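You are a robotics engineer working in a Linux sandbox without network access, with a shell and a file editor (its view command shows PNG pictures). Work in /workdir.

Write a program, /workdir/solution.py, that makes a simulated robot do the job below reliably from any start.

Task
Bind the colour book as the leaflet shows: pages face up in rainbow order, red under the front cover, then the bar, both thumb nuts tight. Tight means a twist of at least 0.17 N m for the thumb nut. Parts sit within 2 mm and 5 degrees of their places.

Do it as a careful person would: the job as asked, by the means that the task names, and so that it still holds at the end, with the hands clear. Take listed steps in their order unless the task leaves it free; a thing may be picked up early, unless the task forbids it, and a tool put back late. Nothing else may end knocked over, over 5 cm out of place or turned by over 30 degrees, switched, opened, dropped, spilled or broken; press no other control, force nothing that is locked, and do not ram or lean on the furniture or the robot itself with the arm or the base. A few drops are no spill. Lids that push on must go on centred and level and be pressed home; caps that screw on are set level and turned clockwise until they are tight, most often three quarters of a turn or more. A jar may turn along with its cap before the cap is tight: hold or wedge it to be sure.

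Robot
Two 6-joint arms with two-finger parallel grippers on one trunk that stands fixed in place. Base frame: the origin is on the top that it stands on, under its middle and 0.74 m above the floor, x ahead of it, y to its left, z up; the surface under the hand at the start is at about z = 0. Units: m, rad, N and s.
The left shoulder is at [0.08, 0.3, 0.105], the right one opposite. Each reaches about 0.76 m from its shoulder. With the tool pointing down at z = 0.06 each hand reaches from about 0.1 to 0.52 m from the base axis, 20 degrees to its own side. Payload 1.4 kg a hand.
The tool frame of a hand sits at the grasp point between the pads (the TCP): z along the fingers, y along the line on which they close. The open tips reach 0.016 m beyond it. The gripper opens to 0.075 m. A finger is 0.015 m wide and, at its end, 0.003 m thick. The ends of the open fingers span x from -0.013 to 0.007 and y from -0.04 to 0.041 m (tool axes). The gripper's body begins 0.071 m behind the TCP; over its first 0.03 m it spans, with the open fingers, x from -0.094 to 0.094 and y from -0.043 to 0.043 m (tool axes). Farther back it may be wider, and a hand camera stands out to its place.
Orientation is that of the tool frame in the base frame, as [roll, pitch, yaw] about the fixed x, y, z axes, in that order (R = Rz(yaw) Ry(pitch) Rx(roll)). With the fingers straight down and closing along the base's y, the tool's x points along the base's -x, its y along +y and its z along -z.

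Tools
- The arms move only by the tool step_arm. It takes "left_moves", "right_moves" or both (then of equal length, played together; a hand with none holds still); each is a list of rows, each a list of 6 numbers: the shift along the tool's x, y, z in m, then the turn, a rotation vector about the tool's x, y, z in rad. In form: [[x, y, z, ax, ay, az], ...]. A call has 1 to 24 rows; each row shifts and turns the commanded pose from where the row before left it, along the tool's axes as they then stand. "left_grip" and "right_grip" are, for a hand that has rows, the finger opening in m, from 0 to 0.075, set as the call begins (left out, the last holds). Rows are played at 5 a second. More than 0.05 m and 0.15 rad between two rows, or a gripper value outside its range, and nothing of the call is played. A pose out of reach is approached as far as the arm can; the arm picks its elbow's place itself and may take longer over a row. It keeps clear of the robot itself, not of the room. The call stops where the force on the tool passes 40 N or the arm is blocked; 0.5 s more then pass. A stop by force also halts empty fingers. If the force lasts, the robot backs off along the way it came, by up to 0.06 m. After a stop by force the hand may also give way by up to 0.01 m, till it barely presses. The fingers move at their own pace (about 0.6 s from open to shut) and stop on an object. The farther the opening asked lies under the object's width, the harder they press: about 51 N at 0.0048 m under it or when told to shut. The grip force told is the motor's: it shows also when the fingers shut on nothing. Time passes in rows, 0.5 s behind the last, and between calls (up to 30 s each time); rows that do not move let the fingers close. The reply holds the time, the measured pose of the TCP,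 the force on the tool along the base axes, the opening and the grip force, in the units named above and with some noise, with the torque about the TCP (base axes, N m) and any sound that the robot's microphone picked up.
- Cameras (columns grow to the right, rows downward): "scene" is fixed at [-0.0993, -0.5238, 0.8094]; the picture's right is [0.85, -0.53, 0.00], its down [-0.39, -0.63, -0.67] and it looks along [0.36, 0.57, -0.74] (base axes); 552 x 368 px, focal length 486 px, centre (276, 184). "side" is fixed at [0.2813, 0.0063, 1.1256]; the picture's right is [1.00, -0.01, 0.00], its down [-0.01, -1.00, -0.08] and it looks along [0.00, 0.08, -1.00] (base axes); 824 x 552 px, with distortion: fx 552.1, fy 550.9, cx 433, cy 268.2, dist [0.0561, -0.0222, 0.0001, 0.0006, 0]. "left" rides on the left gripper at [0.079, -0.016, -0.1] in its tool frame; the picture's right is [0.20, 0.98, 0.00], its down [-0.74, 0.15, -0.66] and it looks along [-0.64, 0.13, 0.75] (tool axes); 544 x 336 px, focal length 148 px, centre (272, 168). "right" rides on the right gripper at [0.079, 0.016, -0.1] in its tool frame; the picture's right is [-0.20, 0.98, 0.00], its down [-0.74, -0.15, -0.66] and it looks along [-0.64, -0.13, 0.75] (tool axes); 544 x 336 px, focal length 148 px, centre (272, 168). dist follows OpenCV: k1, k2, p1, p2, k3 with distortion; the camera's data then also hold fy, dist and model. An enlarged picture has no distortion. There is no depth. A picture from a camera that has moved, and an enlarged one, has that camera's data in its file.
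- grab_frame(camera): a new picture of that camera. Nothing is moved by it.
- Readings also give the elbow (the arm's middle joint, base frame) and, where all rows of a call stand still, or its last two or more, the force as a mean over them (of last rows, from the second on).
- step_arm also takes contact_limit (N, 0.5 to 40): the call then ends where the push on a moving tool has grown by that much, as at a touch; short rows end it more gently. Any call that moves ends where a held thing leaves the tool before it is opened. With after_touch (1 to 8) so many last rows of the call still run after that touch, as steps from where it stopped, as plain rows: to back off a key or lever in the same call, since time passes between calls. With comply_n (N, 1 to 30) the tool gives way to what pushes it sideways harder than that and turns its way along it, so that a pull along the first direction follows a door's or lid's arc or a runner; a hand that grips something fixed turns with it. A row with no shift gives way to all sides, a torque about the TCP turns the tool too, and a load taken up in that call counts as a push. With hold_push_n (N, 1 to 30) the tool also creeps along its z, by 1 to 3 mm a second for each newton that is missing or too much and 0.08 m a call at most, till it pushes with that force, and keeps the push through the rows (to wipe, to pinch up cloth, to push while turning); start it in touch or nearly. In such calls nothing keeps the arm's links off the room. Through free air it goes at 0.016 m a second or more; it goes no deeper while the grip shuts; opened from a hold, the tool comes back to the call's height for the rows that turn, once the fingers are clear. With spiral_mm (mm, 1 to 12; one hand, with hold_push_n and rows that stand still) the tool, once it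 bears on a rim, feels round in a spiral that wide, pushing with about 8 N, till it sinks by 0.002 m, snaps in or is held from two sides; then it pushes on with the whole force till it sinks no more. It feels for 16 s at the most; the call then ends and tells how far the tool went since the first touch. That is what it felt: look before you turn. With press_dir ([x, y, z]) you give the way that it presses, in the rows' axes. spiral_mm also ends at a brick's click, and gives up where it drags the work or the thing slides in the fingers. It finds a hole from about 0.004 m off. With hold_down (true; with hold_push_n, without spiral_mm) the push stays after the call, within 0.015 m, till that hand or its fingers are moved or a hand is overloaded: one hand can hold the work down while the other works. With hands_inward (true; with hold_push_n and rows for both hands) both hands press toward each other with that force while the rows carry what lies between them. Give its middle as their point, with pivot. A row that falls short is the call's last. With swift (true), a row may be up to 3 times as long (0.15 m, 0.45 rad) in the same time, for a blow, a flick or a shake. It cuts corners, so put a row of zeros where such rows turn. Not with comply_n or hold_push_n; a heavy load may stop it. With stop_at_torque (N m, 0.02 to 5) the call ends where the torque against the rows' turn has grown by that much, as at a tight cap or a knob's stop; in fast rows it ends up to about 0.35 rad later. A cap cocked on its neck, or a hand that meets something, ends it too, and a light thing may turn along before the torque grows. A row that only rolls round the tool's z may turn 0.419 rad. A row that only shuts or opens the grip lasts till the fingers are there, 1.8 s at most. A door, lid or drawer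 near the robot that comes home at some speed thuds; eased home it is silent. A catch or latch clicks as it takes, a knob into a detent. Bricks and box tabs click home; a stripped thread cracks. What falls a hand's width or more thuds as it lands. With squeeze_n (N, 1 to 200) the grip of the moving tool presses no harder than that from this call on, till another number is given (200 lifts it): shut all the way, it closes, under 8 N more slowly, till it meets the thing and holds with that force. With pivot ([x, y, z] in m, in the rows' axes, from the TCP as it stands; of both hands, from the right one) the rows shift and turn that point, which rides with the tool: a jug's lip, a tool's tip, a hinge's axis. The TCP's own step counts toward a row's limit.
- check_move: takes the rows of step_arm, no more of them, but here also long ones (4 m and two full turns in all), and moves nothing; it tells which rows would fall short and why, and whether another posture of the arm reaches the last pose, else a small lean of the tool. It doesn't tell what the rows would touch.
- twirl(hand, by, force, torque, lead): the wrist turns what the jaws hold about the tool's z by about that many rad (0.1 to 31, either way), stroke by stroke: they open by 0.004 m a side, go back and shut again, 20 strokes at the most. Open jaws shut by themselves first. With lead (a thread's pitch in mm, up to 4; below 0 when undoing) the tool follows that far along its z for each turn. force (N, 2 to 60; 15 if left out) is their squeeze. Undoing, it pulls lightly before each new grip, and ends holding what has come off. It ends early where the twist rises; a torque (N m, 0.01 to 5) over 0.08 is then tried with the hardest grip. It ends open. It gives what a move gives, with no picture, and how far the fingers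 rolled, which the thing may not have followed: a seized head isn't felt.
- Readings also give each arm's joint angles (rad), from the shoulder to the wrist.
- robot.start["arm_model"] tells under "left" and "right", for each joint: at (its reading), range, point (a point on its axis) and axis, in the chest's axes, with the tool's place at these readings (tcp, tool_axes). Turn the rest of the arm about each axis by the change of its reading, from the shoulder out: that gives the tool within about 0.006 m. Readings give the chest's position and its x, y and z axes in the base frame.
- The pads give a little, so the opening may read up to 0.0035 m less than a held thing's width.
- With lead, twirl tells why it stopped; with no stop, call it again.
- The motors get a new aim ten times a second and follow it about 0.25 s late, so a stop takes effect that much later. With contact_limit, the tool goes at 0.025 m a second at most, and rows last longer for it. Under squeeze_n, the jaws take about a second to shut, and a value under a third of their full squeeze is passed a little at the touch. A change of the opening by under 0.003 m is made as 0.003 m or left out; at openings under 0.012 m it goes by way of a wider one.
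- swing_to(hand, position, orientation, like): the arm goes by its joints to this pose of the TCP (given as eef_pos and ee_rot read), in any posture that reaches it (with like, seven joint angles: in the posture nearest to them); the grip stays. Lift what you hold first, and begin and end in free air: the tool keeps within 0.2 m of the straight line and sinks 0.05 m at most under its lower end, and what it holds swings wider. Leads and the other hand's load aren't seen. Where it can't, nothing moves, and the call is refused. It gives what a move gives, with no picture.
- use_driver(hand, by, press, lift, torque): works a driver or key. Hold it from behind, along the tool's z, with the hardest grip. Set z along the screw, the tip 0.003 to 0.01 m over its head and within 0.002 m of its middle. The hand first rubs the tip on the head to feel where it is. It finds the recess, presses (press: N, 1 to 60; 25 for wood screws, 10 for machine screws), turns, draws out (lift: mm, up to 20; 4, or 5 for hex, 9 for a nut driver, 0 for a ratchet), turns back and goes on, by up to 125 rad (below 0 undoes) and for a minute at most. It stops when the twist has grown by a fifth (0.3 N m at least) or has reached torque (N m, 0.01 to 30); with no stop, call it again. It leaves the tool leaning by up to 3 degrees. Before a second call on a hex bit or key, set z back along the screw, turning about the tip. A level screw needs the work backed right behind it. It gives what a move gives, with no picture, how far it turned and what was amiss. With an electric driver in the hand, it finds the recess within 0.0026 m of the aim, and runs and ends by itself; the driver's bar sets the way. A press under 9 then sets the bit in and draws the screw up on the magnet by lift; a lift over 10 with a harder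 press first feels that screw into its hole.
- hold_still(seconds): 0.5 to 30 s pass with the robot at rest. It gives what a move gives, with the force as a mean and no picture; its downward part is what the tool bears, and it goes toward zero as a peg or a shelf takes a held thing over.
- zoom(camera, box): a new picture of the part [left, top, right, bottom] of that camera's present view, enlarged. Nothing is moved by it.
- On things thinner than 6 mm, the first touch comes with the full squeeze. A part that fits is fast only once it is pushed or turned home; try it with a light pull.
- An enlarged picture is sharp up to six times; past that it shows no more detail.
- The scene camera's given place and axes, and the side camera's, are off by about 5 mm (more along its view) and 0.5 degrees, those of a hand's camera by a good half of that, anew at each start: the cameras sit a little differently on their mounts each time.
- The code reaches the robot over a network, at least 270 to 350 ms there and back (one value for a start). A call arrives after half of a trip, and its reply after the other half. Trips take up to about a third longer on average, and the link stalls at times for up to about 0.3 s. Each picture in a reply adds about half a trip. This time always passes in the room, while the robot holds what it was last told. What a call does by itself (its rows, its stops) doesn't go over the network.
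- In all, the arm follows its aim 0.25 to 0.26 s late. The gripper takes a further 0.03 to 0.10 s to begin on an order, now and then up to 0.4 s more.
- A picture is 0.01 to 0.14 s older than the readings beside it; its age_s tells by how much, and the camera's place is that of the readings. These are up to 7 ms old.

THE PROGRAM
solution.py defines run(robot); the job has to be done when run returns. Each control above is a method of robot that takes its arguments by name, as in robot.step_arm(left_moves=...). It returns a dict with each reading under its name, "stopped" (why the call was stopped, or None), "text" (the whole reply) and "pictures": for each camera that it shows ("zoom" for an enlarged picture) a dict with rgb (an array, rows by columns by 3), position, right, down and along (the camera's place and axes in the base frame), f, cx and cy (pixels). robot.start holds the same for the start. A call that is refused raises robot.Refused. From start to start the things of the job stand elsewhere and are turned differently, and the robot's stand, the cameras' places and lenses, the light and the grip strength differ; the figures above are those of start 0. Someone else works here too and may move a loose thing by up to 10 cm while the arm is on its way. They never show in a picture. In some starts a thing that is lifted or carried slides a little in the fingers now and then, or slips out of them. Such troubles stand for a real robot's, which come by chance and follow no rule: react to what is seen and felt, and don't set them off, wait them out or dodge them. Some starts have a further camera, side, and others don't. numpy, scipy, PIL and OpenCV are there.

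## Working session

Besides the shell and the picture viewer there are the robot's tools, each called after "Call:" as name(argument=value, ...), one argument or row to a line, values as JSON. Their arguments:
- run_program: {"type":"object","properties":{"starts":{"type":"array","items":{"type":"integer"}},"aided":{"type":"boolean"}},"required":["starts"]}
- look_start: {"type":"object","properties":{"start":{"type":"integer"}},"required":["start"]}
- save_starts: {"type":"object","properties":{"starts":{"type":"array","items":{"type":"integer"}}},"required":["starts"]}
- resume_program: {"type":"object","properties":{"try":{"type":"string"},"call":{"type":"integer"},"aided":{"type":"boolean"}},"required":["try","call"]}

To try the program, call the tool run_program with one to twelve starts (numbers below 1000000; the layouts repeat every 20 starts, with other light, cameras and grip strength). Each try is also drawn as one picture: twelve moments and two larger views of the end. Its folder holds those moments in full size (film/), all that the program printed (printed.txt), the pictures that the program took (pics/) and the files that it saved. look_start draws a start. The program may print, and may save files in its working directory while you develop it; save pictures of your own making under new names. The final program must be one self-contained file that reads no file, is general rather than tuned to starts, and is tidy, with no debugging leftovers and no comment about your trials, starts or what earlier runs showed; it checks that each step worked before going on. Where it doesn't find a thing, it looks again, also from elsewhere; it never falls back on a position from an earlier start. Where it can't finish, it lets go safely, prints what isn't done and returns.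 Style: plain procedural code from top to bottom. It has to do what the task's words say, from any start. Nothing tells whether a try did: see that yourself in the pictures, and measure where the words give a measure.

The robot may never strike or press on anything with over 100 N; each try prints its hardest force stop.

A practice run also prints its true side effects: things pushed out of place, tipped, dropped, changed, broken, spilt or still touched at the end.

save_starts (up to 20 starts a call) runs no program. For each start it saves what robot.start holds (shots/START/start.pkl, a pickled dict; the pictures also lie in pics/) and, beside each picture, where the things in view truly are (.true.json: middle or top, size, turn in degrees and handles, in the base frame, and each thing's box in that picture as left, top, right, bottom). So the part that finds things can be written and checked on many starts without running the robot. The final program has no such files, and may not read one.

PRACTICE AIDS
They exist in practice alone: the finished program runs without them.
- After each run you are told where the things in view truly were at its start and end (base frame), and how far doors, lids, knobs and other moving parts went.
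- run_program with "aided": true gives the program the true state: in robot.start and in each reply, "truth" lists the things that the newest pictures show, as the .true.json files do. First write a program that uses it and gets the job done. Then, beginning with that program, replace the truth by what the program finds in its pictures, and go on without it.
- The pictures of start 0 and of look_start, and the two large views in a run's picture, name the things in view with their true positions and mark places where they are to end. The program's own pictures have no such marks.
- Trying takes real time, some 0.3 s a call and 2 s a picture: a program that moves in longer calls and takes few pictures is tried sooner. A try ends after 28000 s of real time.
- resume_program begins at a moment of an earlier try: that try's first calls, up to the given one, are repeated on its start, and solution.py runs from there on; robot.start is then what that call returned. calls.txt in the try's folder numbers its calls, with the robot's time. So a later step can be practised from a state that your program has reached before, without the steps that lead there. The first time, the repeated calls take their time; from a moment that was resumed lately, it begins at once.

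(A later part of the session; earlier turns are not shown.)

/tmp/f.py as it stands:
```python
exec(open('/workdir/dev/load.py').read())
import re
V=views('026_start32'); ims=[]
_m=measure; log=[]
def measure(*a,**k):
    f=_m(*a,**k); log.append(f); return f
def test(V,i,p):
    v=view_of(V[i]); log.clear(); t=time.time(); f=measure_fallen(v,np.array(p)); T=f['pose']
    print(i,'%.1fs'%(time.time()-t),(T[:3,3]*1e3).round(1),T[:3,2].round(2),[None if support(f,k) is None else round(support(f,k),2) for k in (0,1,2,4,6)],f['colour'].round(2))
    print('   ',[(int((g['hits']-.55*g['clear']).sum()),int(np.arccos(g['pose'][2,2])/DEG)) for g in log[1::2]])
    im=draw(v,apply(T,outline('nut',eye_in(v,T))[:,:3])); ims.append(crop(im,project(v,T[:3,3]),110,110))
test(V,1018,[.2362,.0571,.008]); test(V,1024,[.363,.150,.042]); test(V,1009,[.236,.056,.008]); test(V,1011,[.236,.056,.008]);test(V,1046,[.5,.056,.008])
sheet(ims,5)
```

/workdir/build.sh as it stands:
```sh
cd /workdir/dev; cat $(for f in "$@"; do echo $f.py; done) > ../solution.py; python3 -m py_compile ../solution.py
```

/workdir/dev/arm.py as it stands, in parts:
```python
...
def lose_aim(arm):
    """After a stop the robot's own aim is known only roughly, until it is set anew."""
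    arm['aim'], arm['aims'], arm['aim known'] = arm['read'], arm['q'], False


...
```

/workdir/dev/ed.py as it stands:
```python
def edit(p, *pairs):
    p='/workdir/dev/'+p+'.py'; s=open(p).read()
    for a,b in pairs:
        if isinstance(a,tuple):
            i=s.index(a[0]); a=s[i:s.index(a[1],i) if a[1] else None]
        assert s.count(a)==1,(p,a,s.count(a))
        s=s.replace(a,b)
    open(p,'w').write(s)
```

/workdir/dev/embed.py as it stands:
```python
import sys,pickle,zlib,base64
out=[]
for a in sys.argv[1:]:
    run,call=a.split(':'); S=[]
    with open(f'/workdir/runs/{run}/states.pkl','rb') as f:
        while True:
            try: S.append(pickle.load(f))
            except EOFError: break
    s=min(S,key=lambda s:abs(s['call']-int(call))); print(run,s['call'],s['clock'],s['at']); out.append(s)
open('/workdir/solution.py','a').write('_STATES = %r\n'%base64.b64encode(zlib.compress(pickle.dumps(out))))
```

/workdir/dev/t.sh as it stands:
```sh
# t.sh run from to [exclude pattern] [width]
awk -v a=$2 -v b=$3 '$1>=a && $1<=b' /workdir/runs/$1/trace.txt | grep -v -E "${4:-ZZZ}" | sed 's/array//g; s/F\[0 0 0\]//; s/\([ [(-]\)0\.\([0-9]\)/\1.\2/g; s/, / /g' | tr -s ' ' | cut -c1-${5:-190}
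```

```bash
cd /workdir && grep -E "relay|> pick|< pick|check_load|set_back|find|take|slide_on|add_layer|body" runs/060_start311/trace.txt | cut -c1-170 | head -70
```

```text
 126   348  RESUME ('add_layer', 'purple page') 166.9 ['stopped', 'text', 'clock', 'left_eef_pos', 'left_ee_rot', 'left_ft_force', 'left_ft_torque', 'left_width', 'left_g
 126   348  STATE ('add_layer', 'purple page')
 126   348  > add_layer [L R]  purple page
 126   348    > find [L R]  purple page
 140   367    < find  = True 
 141   373    > pick L  purple page (0.0 0.0 10.2 y180.0 t180.0)
 143   379     TEXT ["left hand out of reach, approached as far as the arm can: row 18 (row 18: the arm would meet the robot's body; short by 0.008 m and 0.0 rad)"]
 145   380     TEXT ["left hand out of reach, approached as far as the arm can: row 1 (row 1: the arm would meet the robot's body; short by 0.004 m and 0.017 rad)"]
 149   390       check_load L = None None
 149   390     > set_back L (71.1 137.7 4.6 y0.6 t0.0)
 150   392     < set_back  = None 
 150   392    < pick  = False 
 150   392    > relay [L R]  purple page L (295.5 208.6 11.0 y-91.4 t0.0)
 150   392     > pick L  purple page (50.0 0.0 10.2 y180.0 t180.0)
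 153   400     < pick  = False 
 153   400    < relay  = True 
 153   400    > relay [L R]  purple page L (295.5 208.6 11.0 y-91.4 t0.0)
 153   400     > pick L  purple page (63.0 0.0 10.2 y180.0 t180.0)
 162   418        check_load L = v162 (-59.2 -1.4 -13.4 y1.2 t0.8) w53.0 z [66.  66.3] F[0 0 0]
 162   418     < pick  = True 
 162   418     > set_back L (150.0 135.0 3.0 y0.0 t0.0)
 166   427     < set_back  = None 
 166   427    < relay  = True 
 166   427    > pick L  purple page (0.0 0.0 10.2 y180.0 t180.0)
 174   440       check_load L = v174 (2.8 -0.2 -12.5 y-0.2 t0.9) w52.8 z [66.2 66.5] F[0 0 0]
 174   440    < pick  = True 
 177   448      check_load L  = v177 (2.8 -0.2 -12.4 y-0.2 t1.0) w52.8 z [52.7 53.3] F[0 0 0]
 179   451      check_load L  = v179 (2.8 -0.2 -12.4 y-0.2 t0.9) w52.8 z [51.7 52.1] F[0 0 0]
 179   451   > slide_on L 
 183   456       check_load L = v183 (2.7 -0.3 -12.3 y-0.3 t1.1) w52.8 z [43.9 42.5] F[0 0 0]
 185   459       check_load L = v185 (2.8 -0.3 -12.3 y-0.3 t1.0) w52.8 z [42.5 42.8] F[0 0 0]
 187   461       check_load L = v187 (2.8 -0.3 -12.2 y-0.3 t1.1) w52.8 z [40.6 40.5] F[0 0 0]
 189   463       check_load L = v189 (2.7 -0.2 -12.3 y-0.3 t1.2) w52.8 z [40.5 40.5] F[0 0 0]
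 191   465       check_load L = v191 (2.7 -0.2 -12.3 y-0.3 t1.2) w52.8 z [40.5 40.5] F[0 0 0]
 193   468       check_load L = v193 (2.8 -0.2 -12.3 y-0.3 t1.2) w52.8 z [40.4 40.5] F[0 0 0]
 195   470       check_load L = v195 (2.7 -0.2 -12.3 y-0.3 t1.3) w52.8 z [40.8 40.9] F[0 0 0]
 197   472       check_load L = v197 (2.7 -0.2 -12.3 y-0.3 t1.3) w52.8 z [40.8 40.8] F[0 0 0]
 199   474       check_load L = v199 (2.7 -0.2 -12.3 y-0.3 t1.3) w52.8 z [40.9 40.9] F[0 0 0]
 201   477       check_load L = v201 (2.8 -0.2 -12.4 y-0.2 t1.0) w52.8 z [33.5 31.6] F[0 0 0]
 203   480      check_load L = v203 (1.7 -0.2 -12.2 y-0.3 t1.2) w52.8 z [9.  9.5] F[0 0 0]
 203   480   < slide_on  = True 
 207   485  < add_layer  = True 
```

View /workdir/runs/060_start311/film.png

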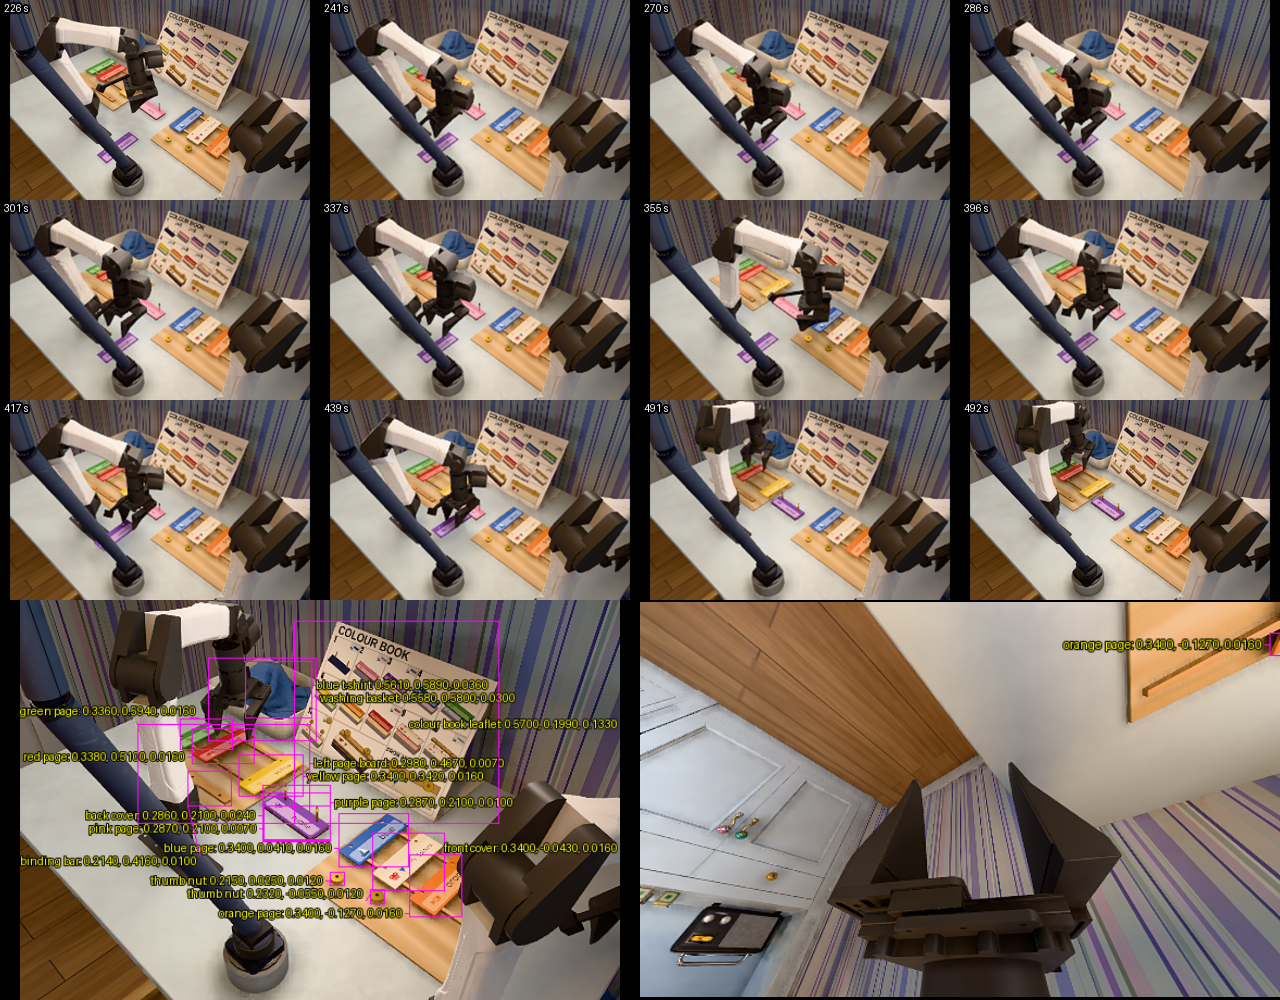

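```bash
cd /workdir && sh dev/t.sh 060_start311 150 162 ZZZ 200 | head -50; grep -n "^def travel" -B1 -A50 dev/sol_061.txt
```

```text
 150 392 < set_back = None 
 150 392 < pick = False 
 150 392 > relay [L R] purple page L (295.5 208.6 11.0 y-91.4 t0.0)
 150 392 > pick L purple page (50.0 .0 10.2 y180.0 t180.0)
 151 396 travel L (121.1 138.3 49.8 y-179.4 t180.0) = False [ 2.5 .8 43.3 5.9 17.1 -17.8]
 152 397 set_aim L = None 
 153 400 travel L (295.6 409.9 120.0 y-155.0 t174.3) = True [ .8 2. -2.1 3.4 -6. 17.6]
 153 400 < pick = False 
 153 400 < relay = True 
 153 400 > relay [L R] purple page L (295.5 208.6 11.0 y-91.4 t0.0)
 153 400 > pick L purple page (63.0 .0 10.2 y180.0 t180.0)
 154 403 set_aim L = None 
 155 407 travel L (134.1 138.4 49.8 y-179.4 t180.0) = True [-1.6 1.5 -2.5 10.4 9.2 5. ]
 156 407 measure v156 page (71.1 137.7 4.6 y0.6 t0.0) [ 6. 6. 7. 50. 50. 60.] = fit[page (71.8 137.9 4.6 y0.6 t0.4) s[.99 .99 .99] h0.30 hs0.98 c(280 .56 .57)] 
 157 410 move L (134.8 138.5 14.8 y-179.4 t180.0) = True (([-3.8 4.3 1.8 17.1 15.2 -3.2]) ([1.2 .9 8.8]))
 158 412 lower_shoulder L .0018 1 = True tool (131.3 143.2 17.0 y-179.4 t178.2) F[-1.6 3.5 3.9]
 160 417 move L (131.6 140.6 80.0 y-179.4 t178.6) = True (([ -.7 .1 2.1 -12. -8.2 -5.1]) ([-1.2 -.5 -4.7]))
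 161 418 set_aim L = None 
 162 418 measure v162 page (63.0 .0 10.2 y-180.0 t180.0) [ 3. 3. 2. 30. 30. 30.] = fit[page (59.2 -1.4 13.4 y178.8 t179.2) s[.99 .99 1.0] h1.09 hs0.62 c(279 .56 .55)] 
 162 418 check_load L = v162 (-59.2 -1.4 -13.4 y1.2 t0.8) w53.0 z [66. 66.3] 
 162 418 < pick = True 
 162 418 > set_back L (150.0 135.0 3.0 y0.0 t0.0)
731-
732:def travel(arm, T, *further, **options):
733-    """Takes the tool over everything on the table to a pose, then on in straight lines. Tells whether it arrived."""
734-    goal = joints_for(arm, raised(T))
735-    if goal is None or not rise(arm):
736-        return False
737-    start, heights = arm['q'], (tool_of(arm)[2, 3], raised(T)[2, 3])
738-    n = max(2, int(max(np.abs(goal - start).max() / 0.11, abs(goal - start)[[0, 5]].sum() / 0.18)) + 1)
739-    path, farthest = [], max(tool_of(arm)[0, 3], T[0, 3], FREE_AHEAD)
740-    for share in np.arange(1, n + 1) / n:
741-        q = start + share * (goal - start)
742-        on_way = tool_of(arm, q)
743-        on_way[[0, 2], 3] = min(on_way[0, 3], farthest), np.interp(share, (0, 1), heights)
744-        even = joints_for(arm, on_way, q)
745-        path.append(q if even is None else even)
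746-    for pose_after in ((T,) if T[2, 3] < TRAVEL_HEIGHT else ()) + further:
747-        path += straight(arm, path[-1], pose_after, 0.015)
748-    arrived = follow(arm, path, **options) and norm(gap(tool_of(arm), tool_of(arm, path[-1]))[:3]) < 0.02
749-    if not arrived:
750-        lose_aim(arm)
751-    return arrived
752-
753-
754-def edge_of_friction(arm, way):
755-    """An aim at which the joints are just short of moving some way, and those with no way are at rest."""
756-    return arm['q'] + lead(arm, way) - way * FRICTION_MARGIN
757-
758-
759-def lower_shoulder(arm, depth, pushes=1):
760-    """Lowers the tool by the shoulder alone, the other joints staying stuck. Pushes on a little if it falls short."""
761-    shoulder, lever = np.eye(6)[1], -forward(arm, arm['q'])[1][2, 1]
762-    start, goal = arm['q'] + lead(arm, shoulder), arm['q'][1] + depth / lever
763-    arm['way'] = np.where(shoulder, 1.0, arm['way'])
764-    through = command(arm, [start + shoulder * depth / lever * share for share in (0, 0.35, 0.7, 1)])
765-    for _ in range(pushes):
766-        short = goal - arm['q'][1]
767-        if through and short * lever > 1.2 * MM:
768-            through = command(arm, [arm['aims'] + shoulder * min(short, 0.01)])
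769-    return through
770-
771-
772-def grip(arm, width, rest=3, **options):
773-    return command(arm, [], rest, **{arm['hand'] + '_grip': float(width)}, **options)
774-
775-
776-def viewpoint(arm, reach, bearing, heading):
777-    bearing, heading = arm['side'] * bearing * DEG, arm['side'] * heading * DEG
778-    x, y = arm['points'][0, :2] + reach * np.array([np.cos(bearing), np.sin(bearing)])
779-    return level([x, y, 0.12], heading) @ pointing_down(0.1)
780-
781-
782-def park(arm):
```

```bash
cd /workdir && sh dev/t.sh 060_start311 141 150 ZZZ 220 | head -30; sed -n 535,731p dev/sol_061.txt; sed -n 1,70p dev/trace.py
```

```text
 141 373 travel R (295.6 -409.9 120.0 y155.0 t174.3) = True [ 2.3 -2. .7 -8.7 -4. -2.6]
 141 373 > pick L purple page (.0 .0 10.2 y180.0 t180.0)
 142 374 set_aim L = None 
 143 379 TEXT ["left hand out of reach approached as far as the arm can: row 18 (row 18: the arm would meet the robot's body; short by .008 m and .0 rad)"]
 143 379 travel L (76.2 141.4 50.4 y179.5 t180.0) = True [-1. .4 9.2 17.2 5.4 2.8]
 144 379 measure v144 page (76.2 141.4 5.2 y-.5 t0.0) [ 6. 6. 7. 50. 50. 60.] = fit[page (71.1 137.7 4.6 y0.6 t0.5) s[.98 .98 .98 .99] h0.22 hs0.97 c(280 .58 .38)] 
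 145 380 TEXT ["left hand out of reach approached as far as the arm can: row 1 (row 1: the arm would meet the robot's body; short by .004 m and .017 rad)"]
 145 380 move L (71.1 137.7 14.8 y-179.4 t180.0) = True (([ 4.4 2.9 44.6 12. 3.7 -16.2]) ([2.4 1. 3.8]))
 148 386 lower_shoulder L .0080 2 = True tool (80.0 141.5 92.4 y179.0 t175.2) F[-2.6 -.2 -.2]
 149 390 check_load L = None None
 149 390 > set_back L (71.1 137.7 4.6 y0.6 t0.0)
 150 392 < set_back = None 
 150 392 < pick = False 
 150 392 > relay [L R] purple page L (295.5 208.6 11.0 y-91.4 t0.0)
 150 392 > pick L purple page (50.0 .0 10.2 y180.0 t180.0)
# An arm's errors are its joints' offsets, their play, a shift and turn of its base, and one of its camera.
# 'way' tells for each joint which way it last moved, since both play and friction depend on that.

def make_arm(robot, hand):
    start = robot.start
    model, chest = start['arm_model'][hand], np.array(start['chest position'])
    axes = np.array(model['axis'])[JOINTS]
    U, _, V = np.linalg.svd(np.array(model['tool_axes']).T)
    arm = dict(robot=robot, hand=hand, side=1 if hand == 'left' else -1, zero=np.array(model['at'])[JOINTS],
               axes=axes / norm(axes, axis=1)[:, None], points=np.array(model['point'])[JOINTS] + chest,
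               limits=np.array(model['range'])[JOINTS].T, tip=pose(U @ V, model['tcp'] + chest),
               errors=ERROR_MEAN.copy(), way=np.zeros(6), lag=FRICTION.copy(), sightings=[], marks=[], load=None,
               twists=[WRIST_FRICTION], barred=[])
    take_reading(arm, start)
    lose_aim(arm)
    arm['given mount'] = arm['mount'] = inv(arm['read']) @ camera_of(start['pictures'][hand])
    return arm


def forward(arm, q):
    """The tool's pose at these joint angles, and its Jacobian."""
    T, axes, points = np.eye(4), [], []
    for axis, point, angle in zip(arm['axes'], arm['points'], q - arm['zero']):
        axes.append(T[:3, :3] @ axis)
        points.append(apply(T, point))
        R = turn(axis * angle)
        T = T @ pose(R, point - R @ point)
    T = T @ arm['tip']
    return T, np.c_[np.cross(axes, T[:3, 3] - points), axes].T


def inverse(arm, T, q):
    """The joint angles near q for a pose, or None."""
    for _ in range(25):
        here, J = forward(arm, q)
        miss = gap(T, here)
        if np.abs(miss).max() < 1e-6:
            return q
        step = np.linalg.solve(J.T @ J + 1e-6 * np.eye(6), J.T @ miss)
        q = q + step * min(1, 0.4 / np.abs(step).max())
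    return None


def tool_of(arm, q=None, way=0):
    """Where the tool truly is, now or at other joint readings."""
    q, way = (arm['q'], arm['way']) if q is None else (q, way)
    offset, play, base, _ = arm['errors'].reshape(4, 6)
    return moved(np.eye(4), base) @ forward(arm, q + offset + play * way)[0]


def slack(arm, q):
    return -1.0 if q is None else min((q - arm['limits'][0]).min(), (arm['limits'][1] - q).min())


def joints_for(arm, T, near=None):
    """The joint readings, play aside, that truly bring the tool to a pose; None if it is out of reach."""
    if near is None:
        near, bearing = arm['zero'].copy(), bearing_of(arm, T)
        near[[0, 5]] = np.array([bearing, wrap(yaw_of(T @ HALF_TURN) - bearing)]) * np.sign(arm['axes'][[0, 5], 2])
    offset, _, base, _ = arm['errors'].reshape(4, 6)
    q = inverse(arm, inv(moved(np.eye(4), base)) @ T, near + offset)
    return None if q is None or slack(arm, q - offset) < 0.03 else q - offset


def bearing_of(arm, T):
    x, y, _ = T[:3, 3] - arm['points'][0]
    return np.arctan2(y, x)


def reach_to(arm, point):
    """How far out a point lies from the nearer shoulder."""
    return norm(point[:2] - arm['points'][0, :2] * [[1, 1], [1, -1]], axis=1).min()


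def room_at(arm, *poses):
    """How far the joints stay from their stops at some poses and at travel height over them."""
    return min(slack(arm, joints_for(arm, P)) for T in poses for P in (T, raised(T)))


def raised(T):
    return shift(z=max(0, TRAVEL_HEIGHT - T[2, 3])) @ T


def pointing_down(lean=0.0):
    """The tool's axes over a level part, its fingers leaning along the part's length."""
    return pose(np.diag([-1.0, 1.0, -1.0]) @ turn([0, -lean, 0]))


def take_reading(arm, reply):
    hand = arm['hand']
    arm['read'] = pose(Rotation.from_euler('xyz', reply[hand + '_ee_rot']).as_matrix(), reply[hand + '_eef_pos'])
    rough = np.array(reply[hand + '_joint angles'])[JOINTS]
    fine = inverse(arm, arm['read'], rough)
    arm['q'], arm['width'] = rough if fine is None else fine, reply[hand + '_width']
    arm['twist'], arm['reply'] = reply[hand + '_ft_torque'][2], reply


def lose_aim(arm):
    """After a stop the robot's own aim is known only roughly, until it is set anew."""
    arm['aim'], arm['aims'], arm['aim known'] = arm['read'], arm['q'], False


def set_aim(arm):
    rotation = Rotation.from_matrix(arm['read'][:3, :3]).as_euler('xyz')
    arm['aim'], arm['aims'] = arm['read'], arm['q']
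    try:
        take_reading(arm, arm['robot'].swing_to(hand=arm['hand'], position=arm['aim'][:3, 3].tolist(),
                                                orientation=rotation.tolist()))
        arm['aim known'] = True
    except arm['robot'].Refused:
        pass


def command(arm, aims, rest=1, **options):
    """Leads the arm's aim through these joint angles. Tells whether it got through without a stop.

    The robot ignores very small changes of its aim. So the last aim is left and taken up again, within the elbow's
    friction, where that moves nothing.
    """
    rows = []
    if aims and rest:
        aims = aims + [aims[-1] - np.eye(6)[2] * np.copysign(0.01, arm['way'][2]), aims[-1]]
    for q in aims:
        start, d = arm['aim'], gap(forward(arm, q)[0], arm['aim'])
        n = int(max(norm(d[:3]) / 0.048, norm(d[3:]) / 0.145)) + 1
        for i in range(1, n + 1):
            row = gap(inv(arm['aim']) @ moved(start, d * i / n), np.eye(4)).round(4)
            arm['aim'], arm['aims'] = arm['aim'] @ moved(np.eye(4), row), q
            rows.append(row.tolist())
    rows += [[0.0] * 6] * rest
    for i in range(0, len(rows), 24):
        reply = arm['robot'].step_arm(**{arm['hand'] + '_moves': rows[i:i + 24]}, **options)
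        take_reading(arm, reply)
        if reply['stopped']:
            take_reading(arm['other'], reply)
            lose_aim(arm['other'])
            lose_aim(arm)
            return False
    return True


def lead(arm, way):
    """How far friction holds each joint behind its aim when it moves one way or the other."""
    return arm['lag'].mean(0) + way * (arm['lag'][1] - arm['lag'][0]) / 2


def follow(arm, path, learn=True, push=0.0, **options):
    """Goes along joint angles, aiming ahead of each by as much as friction and play hold that joint back.

    With a push, it aims farther by as much as the joints give when the tool presses down with that force.
    """
    play, way, gone, aims = arm['errors'][6:12], arm['way'], np.zeros(6), []
    anchor = arm['q'] + play * way
    for q in path:
        moving = np.abs(q - anchor) > 0.002
        now = np.where(moving, np.sign(q - anchor), way)
        gone = gone * (now == way) + moving * np.abs(q - anchor)
        way, anchor = now, np.where(moving, q, anchor)
        aims.append(q - play * way + lead(arm, way * (gone > 0)) - push * forward(arm, q)[1][2] / STIFFNESS)
    arm['way'] = way
    through = command(arm, aims, **options)
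    if learn and through and arm['aim known']:
        joints = np.flatnonzero(gone > 0.015)
        sides = (way > 0).astype(int)[joints]
        arm['lag'][sides, joints] += 0.3 * (aims[-1] - arm['q'] - lead(arm, way))[joints].clip(-0.008, 0.008)
    return through


def straight(arm, q, T, step):
    """The joint angles on a straight line from q to a true pose, as far as the arm reaches."""
    path, here = [q], tool_of(arm, q)
    d = gap(T, here)
    n = max(2, int(max(norm(d[:3]) / step, norm(d[3:]) / 0.13)) + 1)
    for i in range(1, n + 1):
        q = joints_for(arm, moved(here, d * i / n), path[-1])
        path.append(path[-1] if q is None else q)
    return path[1:]


def move(arm, *poses, step=0.02, **options):
    path = [arm['q'] + arm['errors'][6:12] * arm['way']]
    for T in poses:
        path += straight(arm, path[-1], T, step)
    return follow(arm, path[1:], **options)


def rise(arm):
    """Draws the tool up to travel height. There the aim is set anew, since it drifts off its record during work."""
    here = tool_of(arm)
    low = here[2, 3] < TRAVEL_HEIGHT - 0.012
    if low and not move(arm, raised(here), learn=False):
        return False
    if low or not arm['aim known']:
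        set_aim(arm)
    return True




# ---- development tracing
import pickle, time
np.set_printoptions(precision=1, suppress=True, linewidth=220)
_T = dict(depth=0, clock=0, call=0, f=open('trace.txt', 'w'), pic=0)
def _say(*a): print('%4d %5.0f' % (_T['call'], _T['clock']), ' ' * _T['depth'], *a, file=_T['f'], flush=True)
def _p(T): return '(%.1f %.1f %.1f y%.1f t%.1f)' % (*T[:3, 3] * 1e3, yaw_of(T) / DEG, tilt_of(T) / DEG)
def _s(x):
    if isinstance(x, dict):
        if 'hand' in x: return x['hand'][0].upper()
        if 'sides' in x: return 'fit[%s %s s%s h%.2f hs%s c(%.0f %.2f %.2f)]' % (x['kind'], _p(x['pose']), [round(v, 2) for v in x['sides']], x['holes'], '%.2f' % (support(x, 4, 5) or 0), *x['colour'])
        if 'found' in x: return 'posts[%s %s n%s]' % (_p(x['pose']), [round(v, 2) for v in x['found']], [int((x['clear'] & (x['numbers'] % 2 == i)).sum()) for i in (0, 1)])
        if 'rgb' in x: return 'v%s' % x.get('id')
        return ''
    if isinstance(x, np.ndarray): return _p(x) if x.shape == (4, 4) else str(x * 1e3) if x.size <= 6 and x.ndim == 1 else ''
    if isinstance(x, (list, tuple)): return '[' + ' '.join(_s(v) for v in x[:9]) + ']'
    if callable(x): return ''
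    if isinstance(x, float): return '%.4f' % x
    return str(x)
def _wrap(name, enter=False, after=None, args=True):
    f = globals()[name]
    def g(*a, **k):
        text = ' '.join(_s(v) for v in a) if args else ''
        if enter: _say('>', name, text); _T['depth'] += 1
        try: r = f(*a, **k)
        finally: _T['depth'] -= enter
        _say('<' if enter else ' ', name, '' if enter else text, '=', _s(r), after(r, *a) if after else '')
        return r
    globals()[name] = g
class _Robot:
    def __init__(s, robot): s.r = robot; s.start = robot.start; s.Refused = robot.Refused
    def __getattr__(s, n):
        def call(**k):
            r = getattr(s.r, n)(**k); _T['call'] += 1; _T['clock'] = r.get('clock', _T['clock']); _T['last'] = r
            if r.get('stopped'): _say('STOP', n, r['stopped'])
            odd = [l[:150] for l in r['text'].split('\n') if l.strip() and not l.startswith(('left_', 'right_', 'chest', 'clock', 'left joints allow', 'right joints allow', 'stopped', 'stops so far'))]
            if odd and n not in ('zoom', 'grab_frame'): _say('TEXT', odd[:3])
            if n == 'twirl': _say('TWIRL', k, [l for l in r['text'].split('\n') if not l.startswith(('left_', 'right_', 'chest', 'clock'))])
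            return r
        return call
_look = look
def look(arm, *a, **k):
    v = _look(arm, *a, **k); v['id'] = _T['call']
    ok, jpg = cv2.imencode('.jpg', v['rgb'].astype(np.uint8), [cv2.IMWRITE_JPEG_QUALITY, 97, cv2.IMWRITE_JPEG_SAMPLING_FACTOR, cv2.IMWRITE_JPEG_SAMPLING_FACTOR_444])
    with open('views%d.pkl' % (v['id'] // 700), 'ab') as f:
        pickle.dump(dict(id=v['id'], jpg=jpg, camera=v['camera'], tool=v['tool'], f=v['f'], centre=v['centre'], width=arm['width'], load=arm['load'], q=v['q'], way=v['way'], hand=arm['hand']), f)
    return v
def _truth(*names): return [(t['name'][-5:], t['centre'], t.get('yaw'), t.get('tilt')) for t in _T['last'].get('truth', []) if any(n in t['name'] for n in names)]
def _force(arm): return np.array(_T['last'].get(arm['hand'] + '_ft_force', [0, 0, 0]))
def _z(r, arm, *a): return ('z %s' % (mouths_of(arm)[:, 2] * 1e3) if arm['load'] else 'tool %s' % _p(tool_of(arm))) + ' F%s' % _force(arm)
for _n in ('survey', 'scan', 'find', 'pick', 'relay', 'fetch', 'add_layer', 'sight_posts', 'slide_on', 'pass_rim', 'inspect_book', 'set_back', 'add_nut', 'run_down', 'shift_book', 'tighten', 'hold_book', 'turn_till_tight', 'set_on', 'lies_on_stack', 'back_off', 'tip_nut'):
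    if _n in globals(): _wrap(_n, True)
_measure = measure
def _fallen(*a, f=measure_fallen):
    g = globals(); m, g['measure'] = g['measure'], _measure
    try: return f(*a)
    finally: g['measure'] = m
measure_fallen = _fallen
_wrap('measure_fallen'); _wrap('measure'); _wrap('measure_posts'); _wrap('set_aim')
_wrap('calibrate_mount', after=lambda r, arm: gap(arm['mount'], arm['given mount'])[:3] * 1e3)
_wrap('calibrate', after=lambda r, arm, *a: (len(arm['sightings']), (arm['errors'] * 1e3).round().astype(int).tolist()))
_wrap('name_marks', args=False, after=lambda r, arms, w: ' '.join(k + _p(v) for k, v in w.items() if isinstance(v, np.ndarray)))
_wrap('check_load', after=lambda r, arm, *a: arm['load'] and _p(inv(pointing_down()) @ arm['load']['pose']) + ' w%.1f ' % (arm['width'] * 1e3) + _z(r, arm))
for _n in ('lower_shoulder',): _wrap(_n, after=_z)
def _m(r, arm, *a): return '' if r is None else 'M %s' % ((mouths_of(arm) - tips_of(r)[:len(mouths_of(arm))]).ravel() * 1e3)
for _n in ('tip_through_hole', 'tips_in_holes'): _wrap(_n, after=_m, args=False)
def _helper(h):
    h = dict(h); take_reading(h, _T['last']); return 'H%s' % (apply(tool_of(h), [0, 0, FINGERTIP]) * 1e3)
def _rel():
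```

```bash
cd /workdir && for d in runs/054_start* runs/056_* runs/059_*; do echo $d $(grep -c "out of reach" $d/trace.txt) $(grep -c "TEXT" $d/trace.txt); done; cat runs/054_start*/trace.txt | grep TEXT | sed 's/^ *[0-9]* *[0-9]* *//; s/[0-9.]\+/N/g' | cut -c1-140 | sort | uniq -c | sort -rn | head
```

```text
runs/054_start100 0 0
runs/054_start101 0 0
runs/054_start102 0 0
runs/054_start109 0 0
runs/054_start110 0 0
runs/054_start112 0 0
runs/054_start113 0 0
runs/054_start114 0 0
runs/054_start116 0 0
runs/054_start119 0 0
runs/056_start101 0 0
runs/059_start311 0 0
```

```bash
cd /workdir && python3 - <<'EOF'
import sys; sys.path.insert(0,'dev')
from ed import edit
edit('hand',("""        arm['barred'].append(tool)
""","""        arm['barred'].append(tool)
        lose_aim(arm)
"""))
EOF
grep -n "barred'\].append(tool)" -A2 dev/hand.py; sh build.sh const geo vis det arm seek hand nut trace x4 && python3 dev/embed.py 059_start311:126
```

```text
107:        arm['barred'].append(tool)
108-        lose_aim(arm)
109-    if check_load(arm) is None:
059_start311 126 166.9 ('add_layer', 'purple page')
```

Call:
resume_program(
  try="057_start311",
  call=217,
)

```text
start 311: the program ran to its end; ended at 526 s after 128 calls; force stops 0; side effects: none; picture: runs/061_start311/film.png
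truly, at the start (base frame, m): back cover middle [0.294, 0.207, 0.024], turned -91.0 degrees; pink page middle [0.339, 0.426, 0.016], turned 1.0 degrees; purple page middle [0.34, -0.211, 0.016], turned 0.0 degrees; blue page middle [0.34, 0.041, 0.016], turned 0.0 degrees; green page middle [0.336, 0.594, 0.016], turned 1.0 degrees; yellow page middle [0.34, 0.342, 0.016], turned 1.0 degrees; orange page middle [0.34, -0.127, 0.016], turned 0.0 degrees; red page middle [0.338, 0.51, 0.016], turned 1.0 degrees; front cover middle [0.34, -0.043, 0.016], turned 0.0 degrees; binding bar middle [0.214, 0.416, 0.01], turned -89.0 degrees; thumb nut middle [0.215, 0.025, 0.012], turned 180.0 degrees; thumb nut middle [0.232, -0.055, 0.012], turned 94.0 degrees; colour book leaflet middle [0.57, 0.199, 0.133], turned -91.0 degrees; left page board middle [0.298, 0.467, 0.007], turned -89.0 degrees; right page board middle [0.3, -0.085, 0.007], turned -90.0 degrees; washing basket middle [0.558, 0.58, 0.03], turned -90.0 degrees
truly, at the end (base frame, m): back cover middle [0.287, 0.211, 0.024], turned -91.0 degrees; pink page middle [0.288, 0.211, 0.007], turned -91.0 degrees; purple page middle [0.288, 0.211, 0.01], turned -91.0 degrees; blue page middle [0.34, 0.041, 0.016], turned 0.0 degrees; green page middle [0.336, 0.594, 0.016], turned 1.0 degrees; yellow page middle [0.34, 0.342, 0.016], turned 1.0 degrees; orange page middle [0.34, -0.127, 0.016], turned 0.0 degrees; red page middle [0.338, 0.51, 0.016], turned 1.0 degrees; front cover middle [0.34, -0.043, 0.016], turned 0.0 degrees; binding bar middle [0.214, 0.416, 0.01], turned -89.0 degrees; thumb nut middle [0.215, 0.025, 0.012], turned 180.0 degrees; thumb nut middle [0.232, -0.055, 0.012], turned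 94.0 degrees; left page board middle [0.298, 0.467, 0.007], turned -89.0 degrees; washing basket middle [0.558, 0.58, 0.03], turned -90.0 degrees; blue t-shirt middle [0.561, 0.589, 0.036], its own corners (two of the hem, then the upper outer ends) [[0.482, 0.585, 0.005], [0.554, 0.593, 0.005], [0.61, 0.491, 0.005], [0.506, 0.666, 0.005]], the middle of its top edge [0.645, 0.567, 0.009], 21% lying open; colour book leaflet middle [0.57, 0.199, 0.133], turned -91.0 degrees
added True [1, 0]
```

```bash
cd /workdir && grep -E "relay|> pick|< pick|set_back|find|take|slide_on|add_layer|body|pass_rim|back_off|sight_posts" runs/061_start311/trace.txt | cut -c1-150 | head -70
```

```text
 126   348  RESUME ('add_layer', 'purple page') 166.9 ['stopped', 'text', 'clock', 'left_eef_pos', 'left_ee_rot', 'left_ft_force', 'left_ft_torque', '
 126   348  STATE ('add_layer', 'purple page')
 126   348  > add_layer [L R]  purple page
 126   348    > find [L R]  purple page
 140   366    < find  = True 
 141   373    > pick L  purple page (0.0 0.0 10.2 y180.0 t180.0)
 143   379     TEXT ["left hand out of reach, approached as far as the arm can: row 18 (row 18: the arm would meet the robot's body; short by 0.006 m 
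 145   380     TEXT ["left hand out of reach, approached as far as the arm can: row 1 (row 1: the arm would meet the robot's body; short by 0.005 m an
 149   390     > set_back L (71.1 137.7 4.5 y0.6 t0.0)
 151   393     < set_back  = None 
 151   393    < pick  = False 
 151   393    > relay [L R]  purple page L (295.5 208.6 11.0 y-91.4 t0.0)
 151   393     > pick L  purple page (50.0 0.0 10.2 y180.0 t180.0)
 159   407     < pick  = True 
 159   407     > set_back L (150.0 135.0 3.0 y0.0 t0.0)
 163   416     < set_back  = None 
 163   416    < relay  = True 
 163   416    > pick L  purple page (0.0 0.0 10.2 y180.0 t180.0)
 171   429    < pick  = True 
 171   429   > sight_posts L 
 174   437   < sight_posts  = False 
 174   437   > back_off L  purple page
 176   440   < back_off  = None 
 176   440   > find [L]  book
 211   458   < find  = True 
 211   458   > sight_posts L 
 213   473   < sight_posts  = True 
 213   473   > slide_on L 
 213   473    > pass_rim L  (292.2 210.8 5.0 y-90.8 t0.0)  0 0.0022 2
 237   500    < pass_rim  = (293.0 210.0 5.0 y-90.8 t0.0) 
 237   500    > pass_rim L  (291.8 211.9 5.0 y-90.7 t0.0)  0.0110 0.0037 6
 247   511    < pass_rim  = (292.6 213.2 5.0 y-90.4 t0.0) 
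 249   514   < slide_on  = True 
 253   520  < add_layer  = True 
```

```bash
cd /workdir && sh dev/t.sh 061_start311 171 176 ZZZ 200 | head -20; sh dev/t.sh 061_start311 211 213 ZZZ 200 | tail -8; sh dev/t.sh 060_start311 174 179 ZZZ 200 | tail -14; grep -n "^def sight_posts" -A32 dev/hand.py
```

```text
 171 429 measure v171 page (.0 .0 10.2 y180.0 t180.0) [ 3. 3. 2. 30. 30. 30.] = fit[page (-2.7 -.2 12.4 y179.7 t179.2) s[.99 .99 .99 .99] h0.23 hs0.80 c(281 .71 .33)] 
 171 429 check_load L = v171 (2.7 -.2 -12.4 y0.3 t0.8) w52.8 z [65.4 65.6] 
 171 429 < pick = True 
 171 429 < fetch = True 
 171 429 > sight_posts L 
 173 437 travel L (265.2 211.9 75.4 y88.3 t179.2) (280.2 211.5 67.4 y88.3 t179.2) = True [ 1.3 .8 -0. -2. -2.3 -1.1]
 174 437 measure v174 page (-2.7 -.2 12.4 y179.7 t179.2) [ 3. 3. 2. 30. 30. 30.] = fit[page (-2.7 -.2 12.4 y179.8 t179.1) s[.98 .98 .99 .99] h0.24 hs0.87 c(280 .68 .40)] 
 174 437 check_load L = v174 (2.7 -.2 -12.4 y0.2 t0.9) w52.8 z [51.8 52.7] 
 174 437 measure_posts v174 (295.5 208.6 5.0 y-91.4 t0.0) [2.5 2.5 .8 3. 3. 5. ] = posts[(295.5 208.6 5.1 y-91.4 t0.0) [.16 .06] n[32 20]] 
 174 437 < sight_posts = False 
 174 437 > back_off L purple page
 175 439 move L (281.6 212.0 80.0 y88.2 t179.4) = True (([-.1 0. .5 2. .4 -.6]) ([ .9 -.8 -5.8]))
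 176 440 set_aim L = None 
 176 440 < back_off = None 
 176 440 > find [L] book
 211 458 > sight_posts L 
 212 473 travel L (261.5 213.3 75.4 y89.1 t179.1) (276.5 213.1 67.4 y89.1 t179.1) = True [ .8 .1 -.1 .1 -1.1 1.7]
 213 473 measure v213 page (-2.7 -.2 12.4 y179.8 t179.1) [ 3. 3. 2. 30. 30. 30.] = fit[page (-2.7 -.2 12.4 y179.8 t179.1) s[.98 .98 .98 .99] h0.22 hs0.84 c(281 .69 .37)] 
 213 473 check_load L = v213 (2.7 -.2 -12.4 y0.2 t0.9) w52.8 z [51.9 52.2] 
 213 473 measure_posts v213 (291.8 210.5 5.0 y-90.7 t0.0) [2.5 2.5 .8 3. 3. 5. ] = posts[(292.2 210.8 5.6 y-90.8 t0.0) [.96 .77] n[44 15]] 
 213 473 < sight_posts = True 
 213 473 > slide_on L 
 213 473 > pass_rim L (292.2 210.8 5.0 y-90.8 t0.0) 0 .0022 2
 174 440 < pick = True 
 174 440 < fetch = True 
 174 440 > sight_posts L 
 176 448 travel L (265.2 212.0 75.5 y88.8 t179.1) (280.2 211.6 67.5 y88.8 t179.1) = True [-.4 -2. .5 -2.8 -1.1 -4.4]
 177 448 measure v177 page (-2.8 -.2 12.5 y-179.8 t179.1) [ 3. 3. 2. 30. 30. 30.] = fit[page (-2.8 -.2 12.4 y-179.8 t179.0) s[.95 .98 .98 .99] h0.25 hs0.87 c(281 .71 .38)] 
 177 448 check_load L = v177 (2.8 -.2 -12.4 y-.2 t1.0) w52.8 z [52.7 53.3] 
 177 448 measure_posts v177 (295.5 208.6 5.0 y-91.4 t0.0) [2.5 2.5 .8 3. 3. 5. ] = posts[(292.1 210.0 4.9 y-91.1 t0.1) [.99 .55] n[10 9]] 
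 178 451 travel L (261.7 213.2 75.5 y89.1 t179.0) (276.7 212.9 67.5 y89.1 t179.0) = True [ .3 -1.1 -.4 -.7 -1.9 -3.1]
 179 451 measure v179 page (-2.8 -.2 12.4 y-179.8 t179.0) [ 3. 3. 2. 30. 30. 30.] = fit[page (-2.8 -.2 12.4 y-179.8 t179.1) s[.98 .98 .99 .99] h0.22 hs0.91 c(279 .68 .40)] 
 179 451 check_load L = v179 (2.8 -.2 -12.4 y-.2 t0.9) w52.8 z [51.7 52.1] 
 179 451 measure_posts v179 (292.1 210.0 5.0 y-91.1 t0.0) [2.5 2.5 .8 3. 3. 5. ] = posts[(291.5 210.1 5.5 y-90.9 t0.1) [.94 .81] n[39 17]] 
 179 451 < sight_posts = True 
 179 451 > slide_on L 
 179 451 > pass_rim L (291.5 210.2 5.0 y-90.9 t0.0) 0 .0022 2
300:def sight_posts(arm, world):
301-    """Holds the load beside the posts and measures both. A book that isn't there is struck from the world."""
302-    load = arm['load']
303-    for _ in range(4):
304-        held, book = load['pose'].copy(), world['book']
305-        beside = shift(*-ASIDE[load['kind']] * book[:3, 1]) @ tool_over(arm, book, POST_LENGTH + 0.004)
306-        travel(arm, shift(*-0.015 * book[:3, 1]) @ shift(z=0.008) @ beside, beside)
307-        view = check_load(arm, tips_of(book))
308-        if view is None:
309-            return False
310-        if norm(gap(load['pose'], held) * [1, 1, 1, 0.05, 0.05, 0.05]) > 0.002:
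311-            continue
312-        fit = measure_posts(past_load(arm, view), book, np.array([2.5 * MM, 2.5 * MM, 0.8 * MM, 0.003, 0.003, 0.005]))
313-        if max(fit['found']) < 0.5:
314-            strike(world, 'book', book)
315-            return False
316-        note_book(world, fit['pose'])
317-        if distance(world['book'], book) < 0.003:
318-            return True
319-    return False
320-
321-
322-def tip_through_hole(arm, book):
323-    """The book's pose, corrected by where the nearer post's tip shows through its hole."""
324-    near = norm(tips_of(book) - camera_at(arm), axis=1).argmin()
325-    view = through_hole(look(arm, mouths_of(arm)[[near]]), arm['load']['kind'], load_of(arm), near)
326-    fit = measure_posts(view, book, np.array([1.5 * MM, 1.5 * MM, 0, 0, 0, 0]), [near])
327-    return fit['pose'] if fit['found'][near] > 0.7 else book
328-
329-
330-def tips_in_holes(arm, book):
331-    """The book's pose by the tips that stand in the load's holes; None if they don't show."""
332-    kind, tips = arm['load']['kind'], tips_of(book)
```

```bash
cd /workdir && sh build.sh const geo vis det arm seek hand nut && python3 dev/lint.py; wc -l solution.py; cp solution.py dev/sol_062.txt; grep -n -E "open\(|pickle|_T\[|STOP_AT|import " solution.py; sed -n 1,110p solution.py
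```

```text
unused ['run'] twice set()
run undefined {'refusal'}
2017 lines
2016 solution.py
6:from itertools import product
8:import cv2
9:import numpy as np
10:from scipy.optimize import linear_sum_assignment
11:from scipy.spatial.transform import Rotation
"""Binds the colour book: threads the pages, the front cover and the bar on the posts, and tightens both nuts.

Each hand's camera finds the parts by their outlines, and the same sightings calibrate the arms.
Units are m, rad, N and s. Poses are 4 x 4 matrices in the base frame.
"""
from itertools import product

import cv2
import numpy as np
from scipy.optimize import linear_sum_assignment
from scipy.spatial.transform import Rotation

inv = np.linalg.inv
norm = np.linalg.norm
MM = 0.001
DEG = np.pi / 180

# The kit. The layers are listed from the back cover up, as the leaflet shows them.
LAYERS = ['pink page', 'purple page', 'blue page', 'green page', 'yellow page', 'orange page', 'red page',
          'front cover', 'bar']
NUTS = ['first nut', 'second nut']
HUE_AND_SATURATION = {'pink page': (-14, 0.44), 'purple page': (-79, 0.58), 'blue page': (-143, 0.65),
                      'green page': (104, 0.7), 'yellow page': (44, 0.75), 'orange page': (26, 0.8),
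                      'red page': (7, 0.85), 'front cover': (40, 0.2)}
SIZE = {'page': (0.150, 0.054, 0.003), 'front cover': (0.150, 0.054, 0.004), 'back cover': (0.150, 0.054, 0.005),
        'bar': (0.150, 0.018, 0.008), 'nut': (0.0253, 0.0253, 0.012)}
LAID_OUT_ON = {'page': 0.014, 'front cover': 0.014, 'back cover': 0.0, 'bar': 0.006, 'nut': 0.006}
HOLE_X, HOLE_Y, HOLE_RADIUS, BORE_RADIUS = 0.048, 0.018, 0.0035, 0.0033
NUT_FLATS, NUT_WHEEL, BOSS_RADIUS, LEAD_IN, PITCH = 14, 0.0091, 0.007, 0.0043, 0.001
POST_RADIUS, POST_LENGTH, THREAD_LENGTH, TIP_RADIUS, CHAMFER = 0.00295, 0.043, 0.011, 0.002, 0.0015

# The robot. A finger's outline is given from its inner face, in tool axes.
JOINTS = [0, 1, 3, 4, 5, 6]
FRICTION = np.array([[-5, -21, -19, -18, -16, -16], [5, 17, 14, 16, 16, 15]]) / 1000
STIFFNESS = np.array([80, 80, 80, 10, 10, 10])
FRICTION_MARGIN, LEAST_CREEP = np.array([2, 2, 2, 4, 4, 4]) / 1000, 0.0018
ERROR_MEAN = np.r_[np.zeros(6), -0.003, -0.001, 0, -0.001, -0.002, -0.0015, np.zeros(12)]
ERROR_SPREAD = np.r_[[0.025] * 5, 0.05, 0.002, 0.001, 0.0005, 0.001, 0.002, 0.001, [6 * MM] * 3, 0.01, 0.025, 0.025,
                     [0.5 * MM] * 3, [0.006] * 3]
FINGER = MM * np.array([[6.1, 25.1, -55.3], [5.8, 7.7, -13.3], [5.7, 2.9, 13.6], [6.0, 0.5, 15.7],
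                        [-6.4, 0.0, 13.4], [-60.6, 2.4, -48.0], [-60.6, 2.4, -66.0], [12.0, 27.0, -68.0]])
FINGER_EDGES = [(12, 0.3, 0.95), (14, 0.0, 1.0), (1, 0.5, 0.5), (3, 0.2, 0.8), (14, 0.02, 0.6)]
PALM = np.array([[x, y, z] for x, z in ((-0.08, -0.06), (0.02, -0.073), (0.02, -0.12), (-0.08, -0.12))
                 for y in (-0.06, 0.06)])
BODY = np.array([[x, y, z] for x in np.linspace(-0.094, 0.094, 7) for y in (-0.043, 0, 0.043) for z in (-0.071, -0.13)])
FINGERTIP, WRIST_FRICTION = 0.0157, 0.11
OPEN, TRAVEL_HEIGHT, FREE_AHEAD, EASY_REACH, FULL_REACH, MOST_LEAN = 0.075, 0.08, 0.32, 0.378, 0.5, 40 * DEG

# How each kind is handled: how far below its top the fingertips go, the squeeze, and where it waits beside the posts.
GRIP_DEPTH = {'page': 0.0055, 'front cover': 0.0065, 'bar': 0.0062, 'nut': 0.008}
SQUEEZE = {'page': 35, 'front cover': 35, 'bar': 35, 'nut': 50}
ASIDE = {'page': 0.0155, 'front cover': 0.0155, 'bar': 0.045}
HOVER = 0.035

# Where along its length a flat part may be taken, counted from its middle away from the robot.
GRIP_PLACES = np.array([0, 0.05, 0.063, -0.05])

# How far over the posts' tips, and over the steps under their threads, a part is lined up before it is lowered.
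OVER_TIPS, OVER_STEPS = 0.0022, {'page': 0.0037, 'front cover': 0.0037, 'bar': 0.0022}

# A hand presses on a nut while it turns it, so that the book stays put until the twist tells that the nut is seated.
# From there the stack gives for at least some angle. Then the twist rises by so much for each radian of the hand.
PRESS, SEATED, TIGHT, GIVE, WIND_UP = 11, 0.05, 0.3, 130 * DEG, 4.5

# How far out the book stands for that at most, and where on it the holding fingertips are.
WORKING_X, HOLD_X, HOLD_Z = 0.29, 0.063, 0.002

# Places to look from, for the left arm: distance from its shoulder, bearing and the tool's heading in degrees.
VIEWPOINTS = [(0.27, 0, 0), (0.30, 35, 10), (0.18, 5, 35), (0.21, -35, -50), (0.32, -35, 0), (0.33, -42, -85),
              (0.30, -62, -55), (0.17, -45, -30), (0.34, -10, 40), (0.34, 15, -40), (0.21, 55, 55), (0.35, 45, 90)]
SURVEYED = 6

# Pictures. Spreads tell how far a guessed pose may be off, as shifts and turns.
OPPONENT = np.array([[0.2, 0.7, 0.4], [0.2, -0.7, 0.4], [0.2, 0, -0.8]], np.float32)
FAINT_EDGE, EDGE_NOISE = 2.5, 0.8
ROUGH = np.array([6 * MM, 6 * MM, 7 * MM, 0.05, 0.05, 0.06])
WIDE = ROUGH * [2, 2, 1, 1, 1, 3]
TIPPED = ROUGH * [1, 1, 1, 7, 7, 1]
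NEAR = np.array([3 * MM, 3 * MM, 2 * MM, 0.03, 0.03, 0.03])
LEVEL = np.array([1, 1, 0.4, 0.15, 0.15, 1])
HALF_TURN = np.diag([-1.0, -1.0, 1.0, 1.0])


# ---------------------------------------------------------------- poses

def turn(vector):
    return cv2.Rodrigues(np.asarray(vector, float))[0]


def turn_of(R):
    return Rotation.from_matrix(R).as_rotvec()


def pose(R=np.eye(3), p=(0, 0, 0)):
    T = np.eye(4)
    T[:3, :3], T[:3, 3] = R, p
    return T


def shift(x=0.0, y=0.0, z=0.0):
    return pose(p=(x, y, z))


def level(p, yaw):
    return pose(turn([0, 0, yaw]), p)


def tilted(angle):
    return pose(turn([0, angle, 0]))
```

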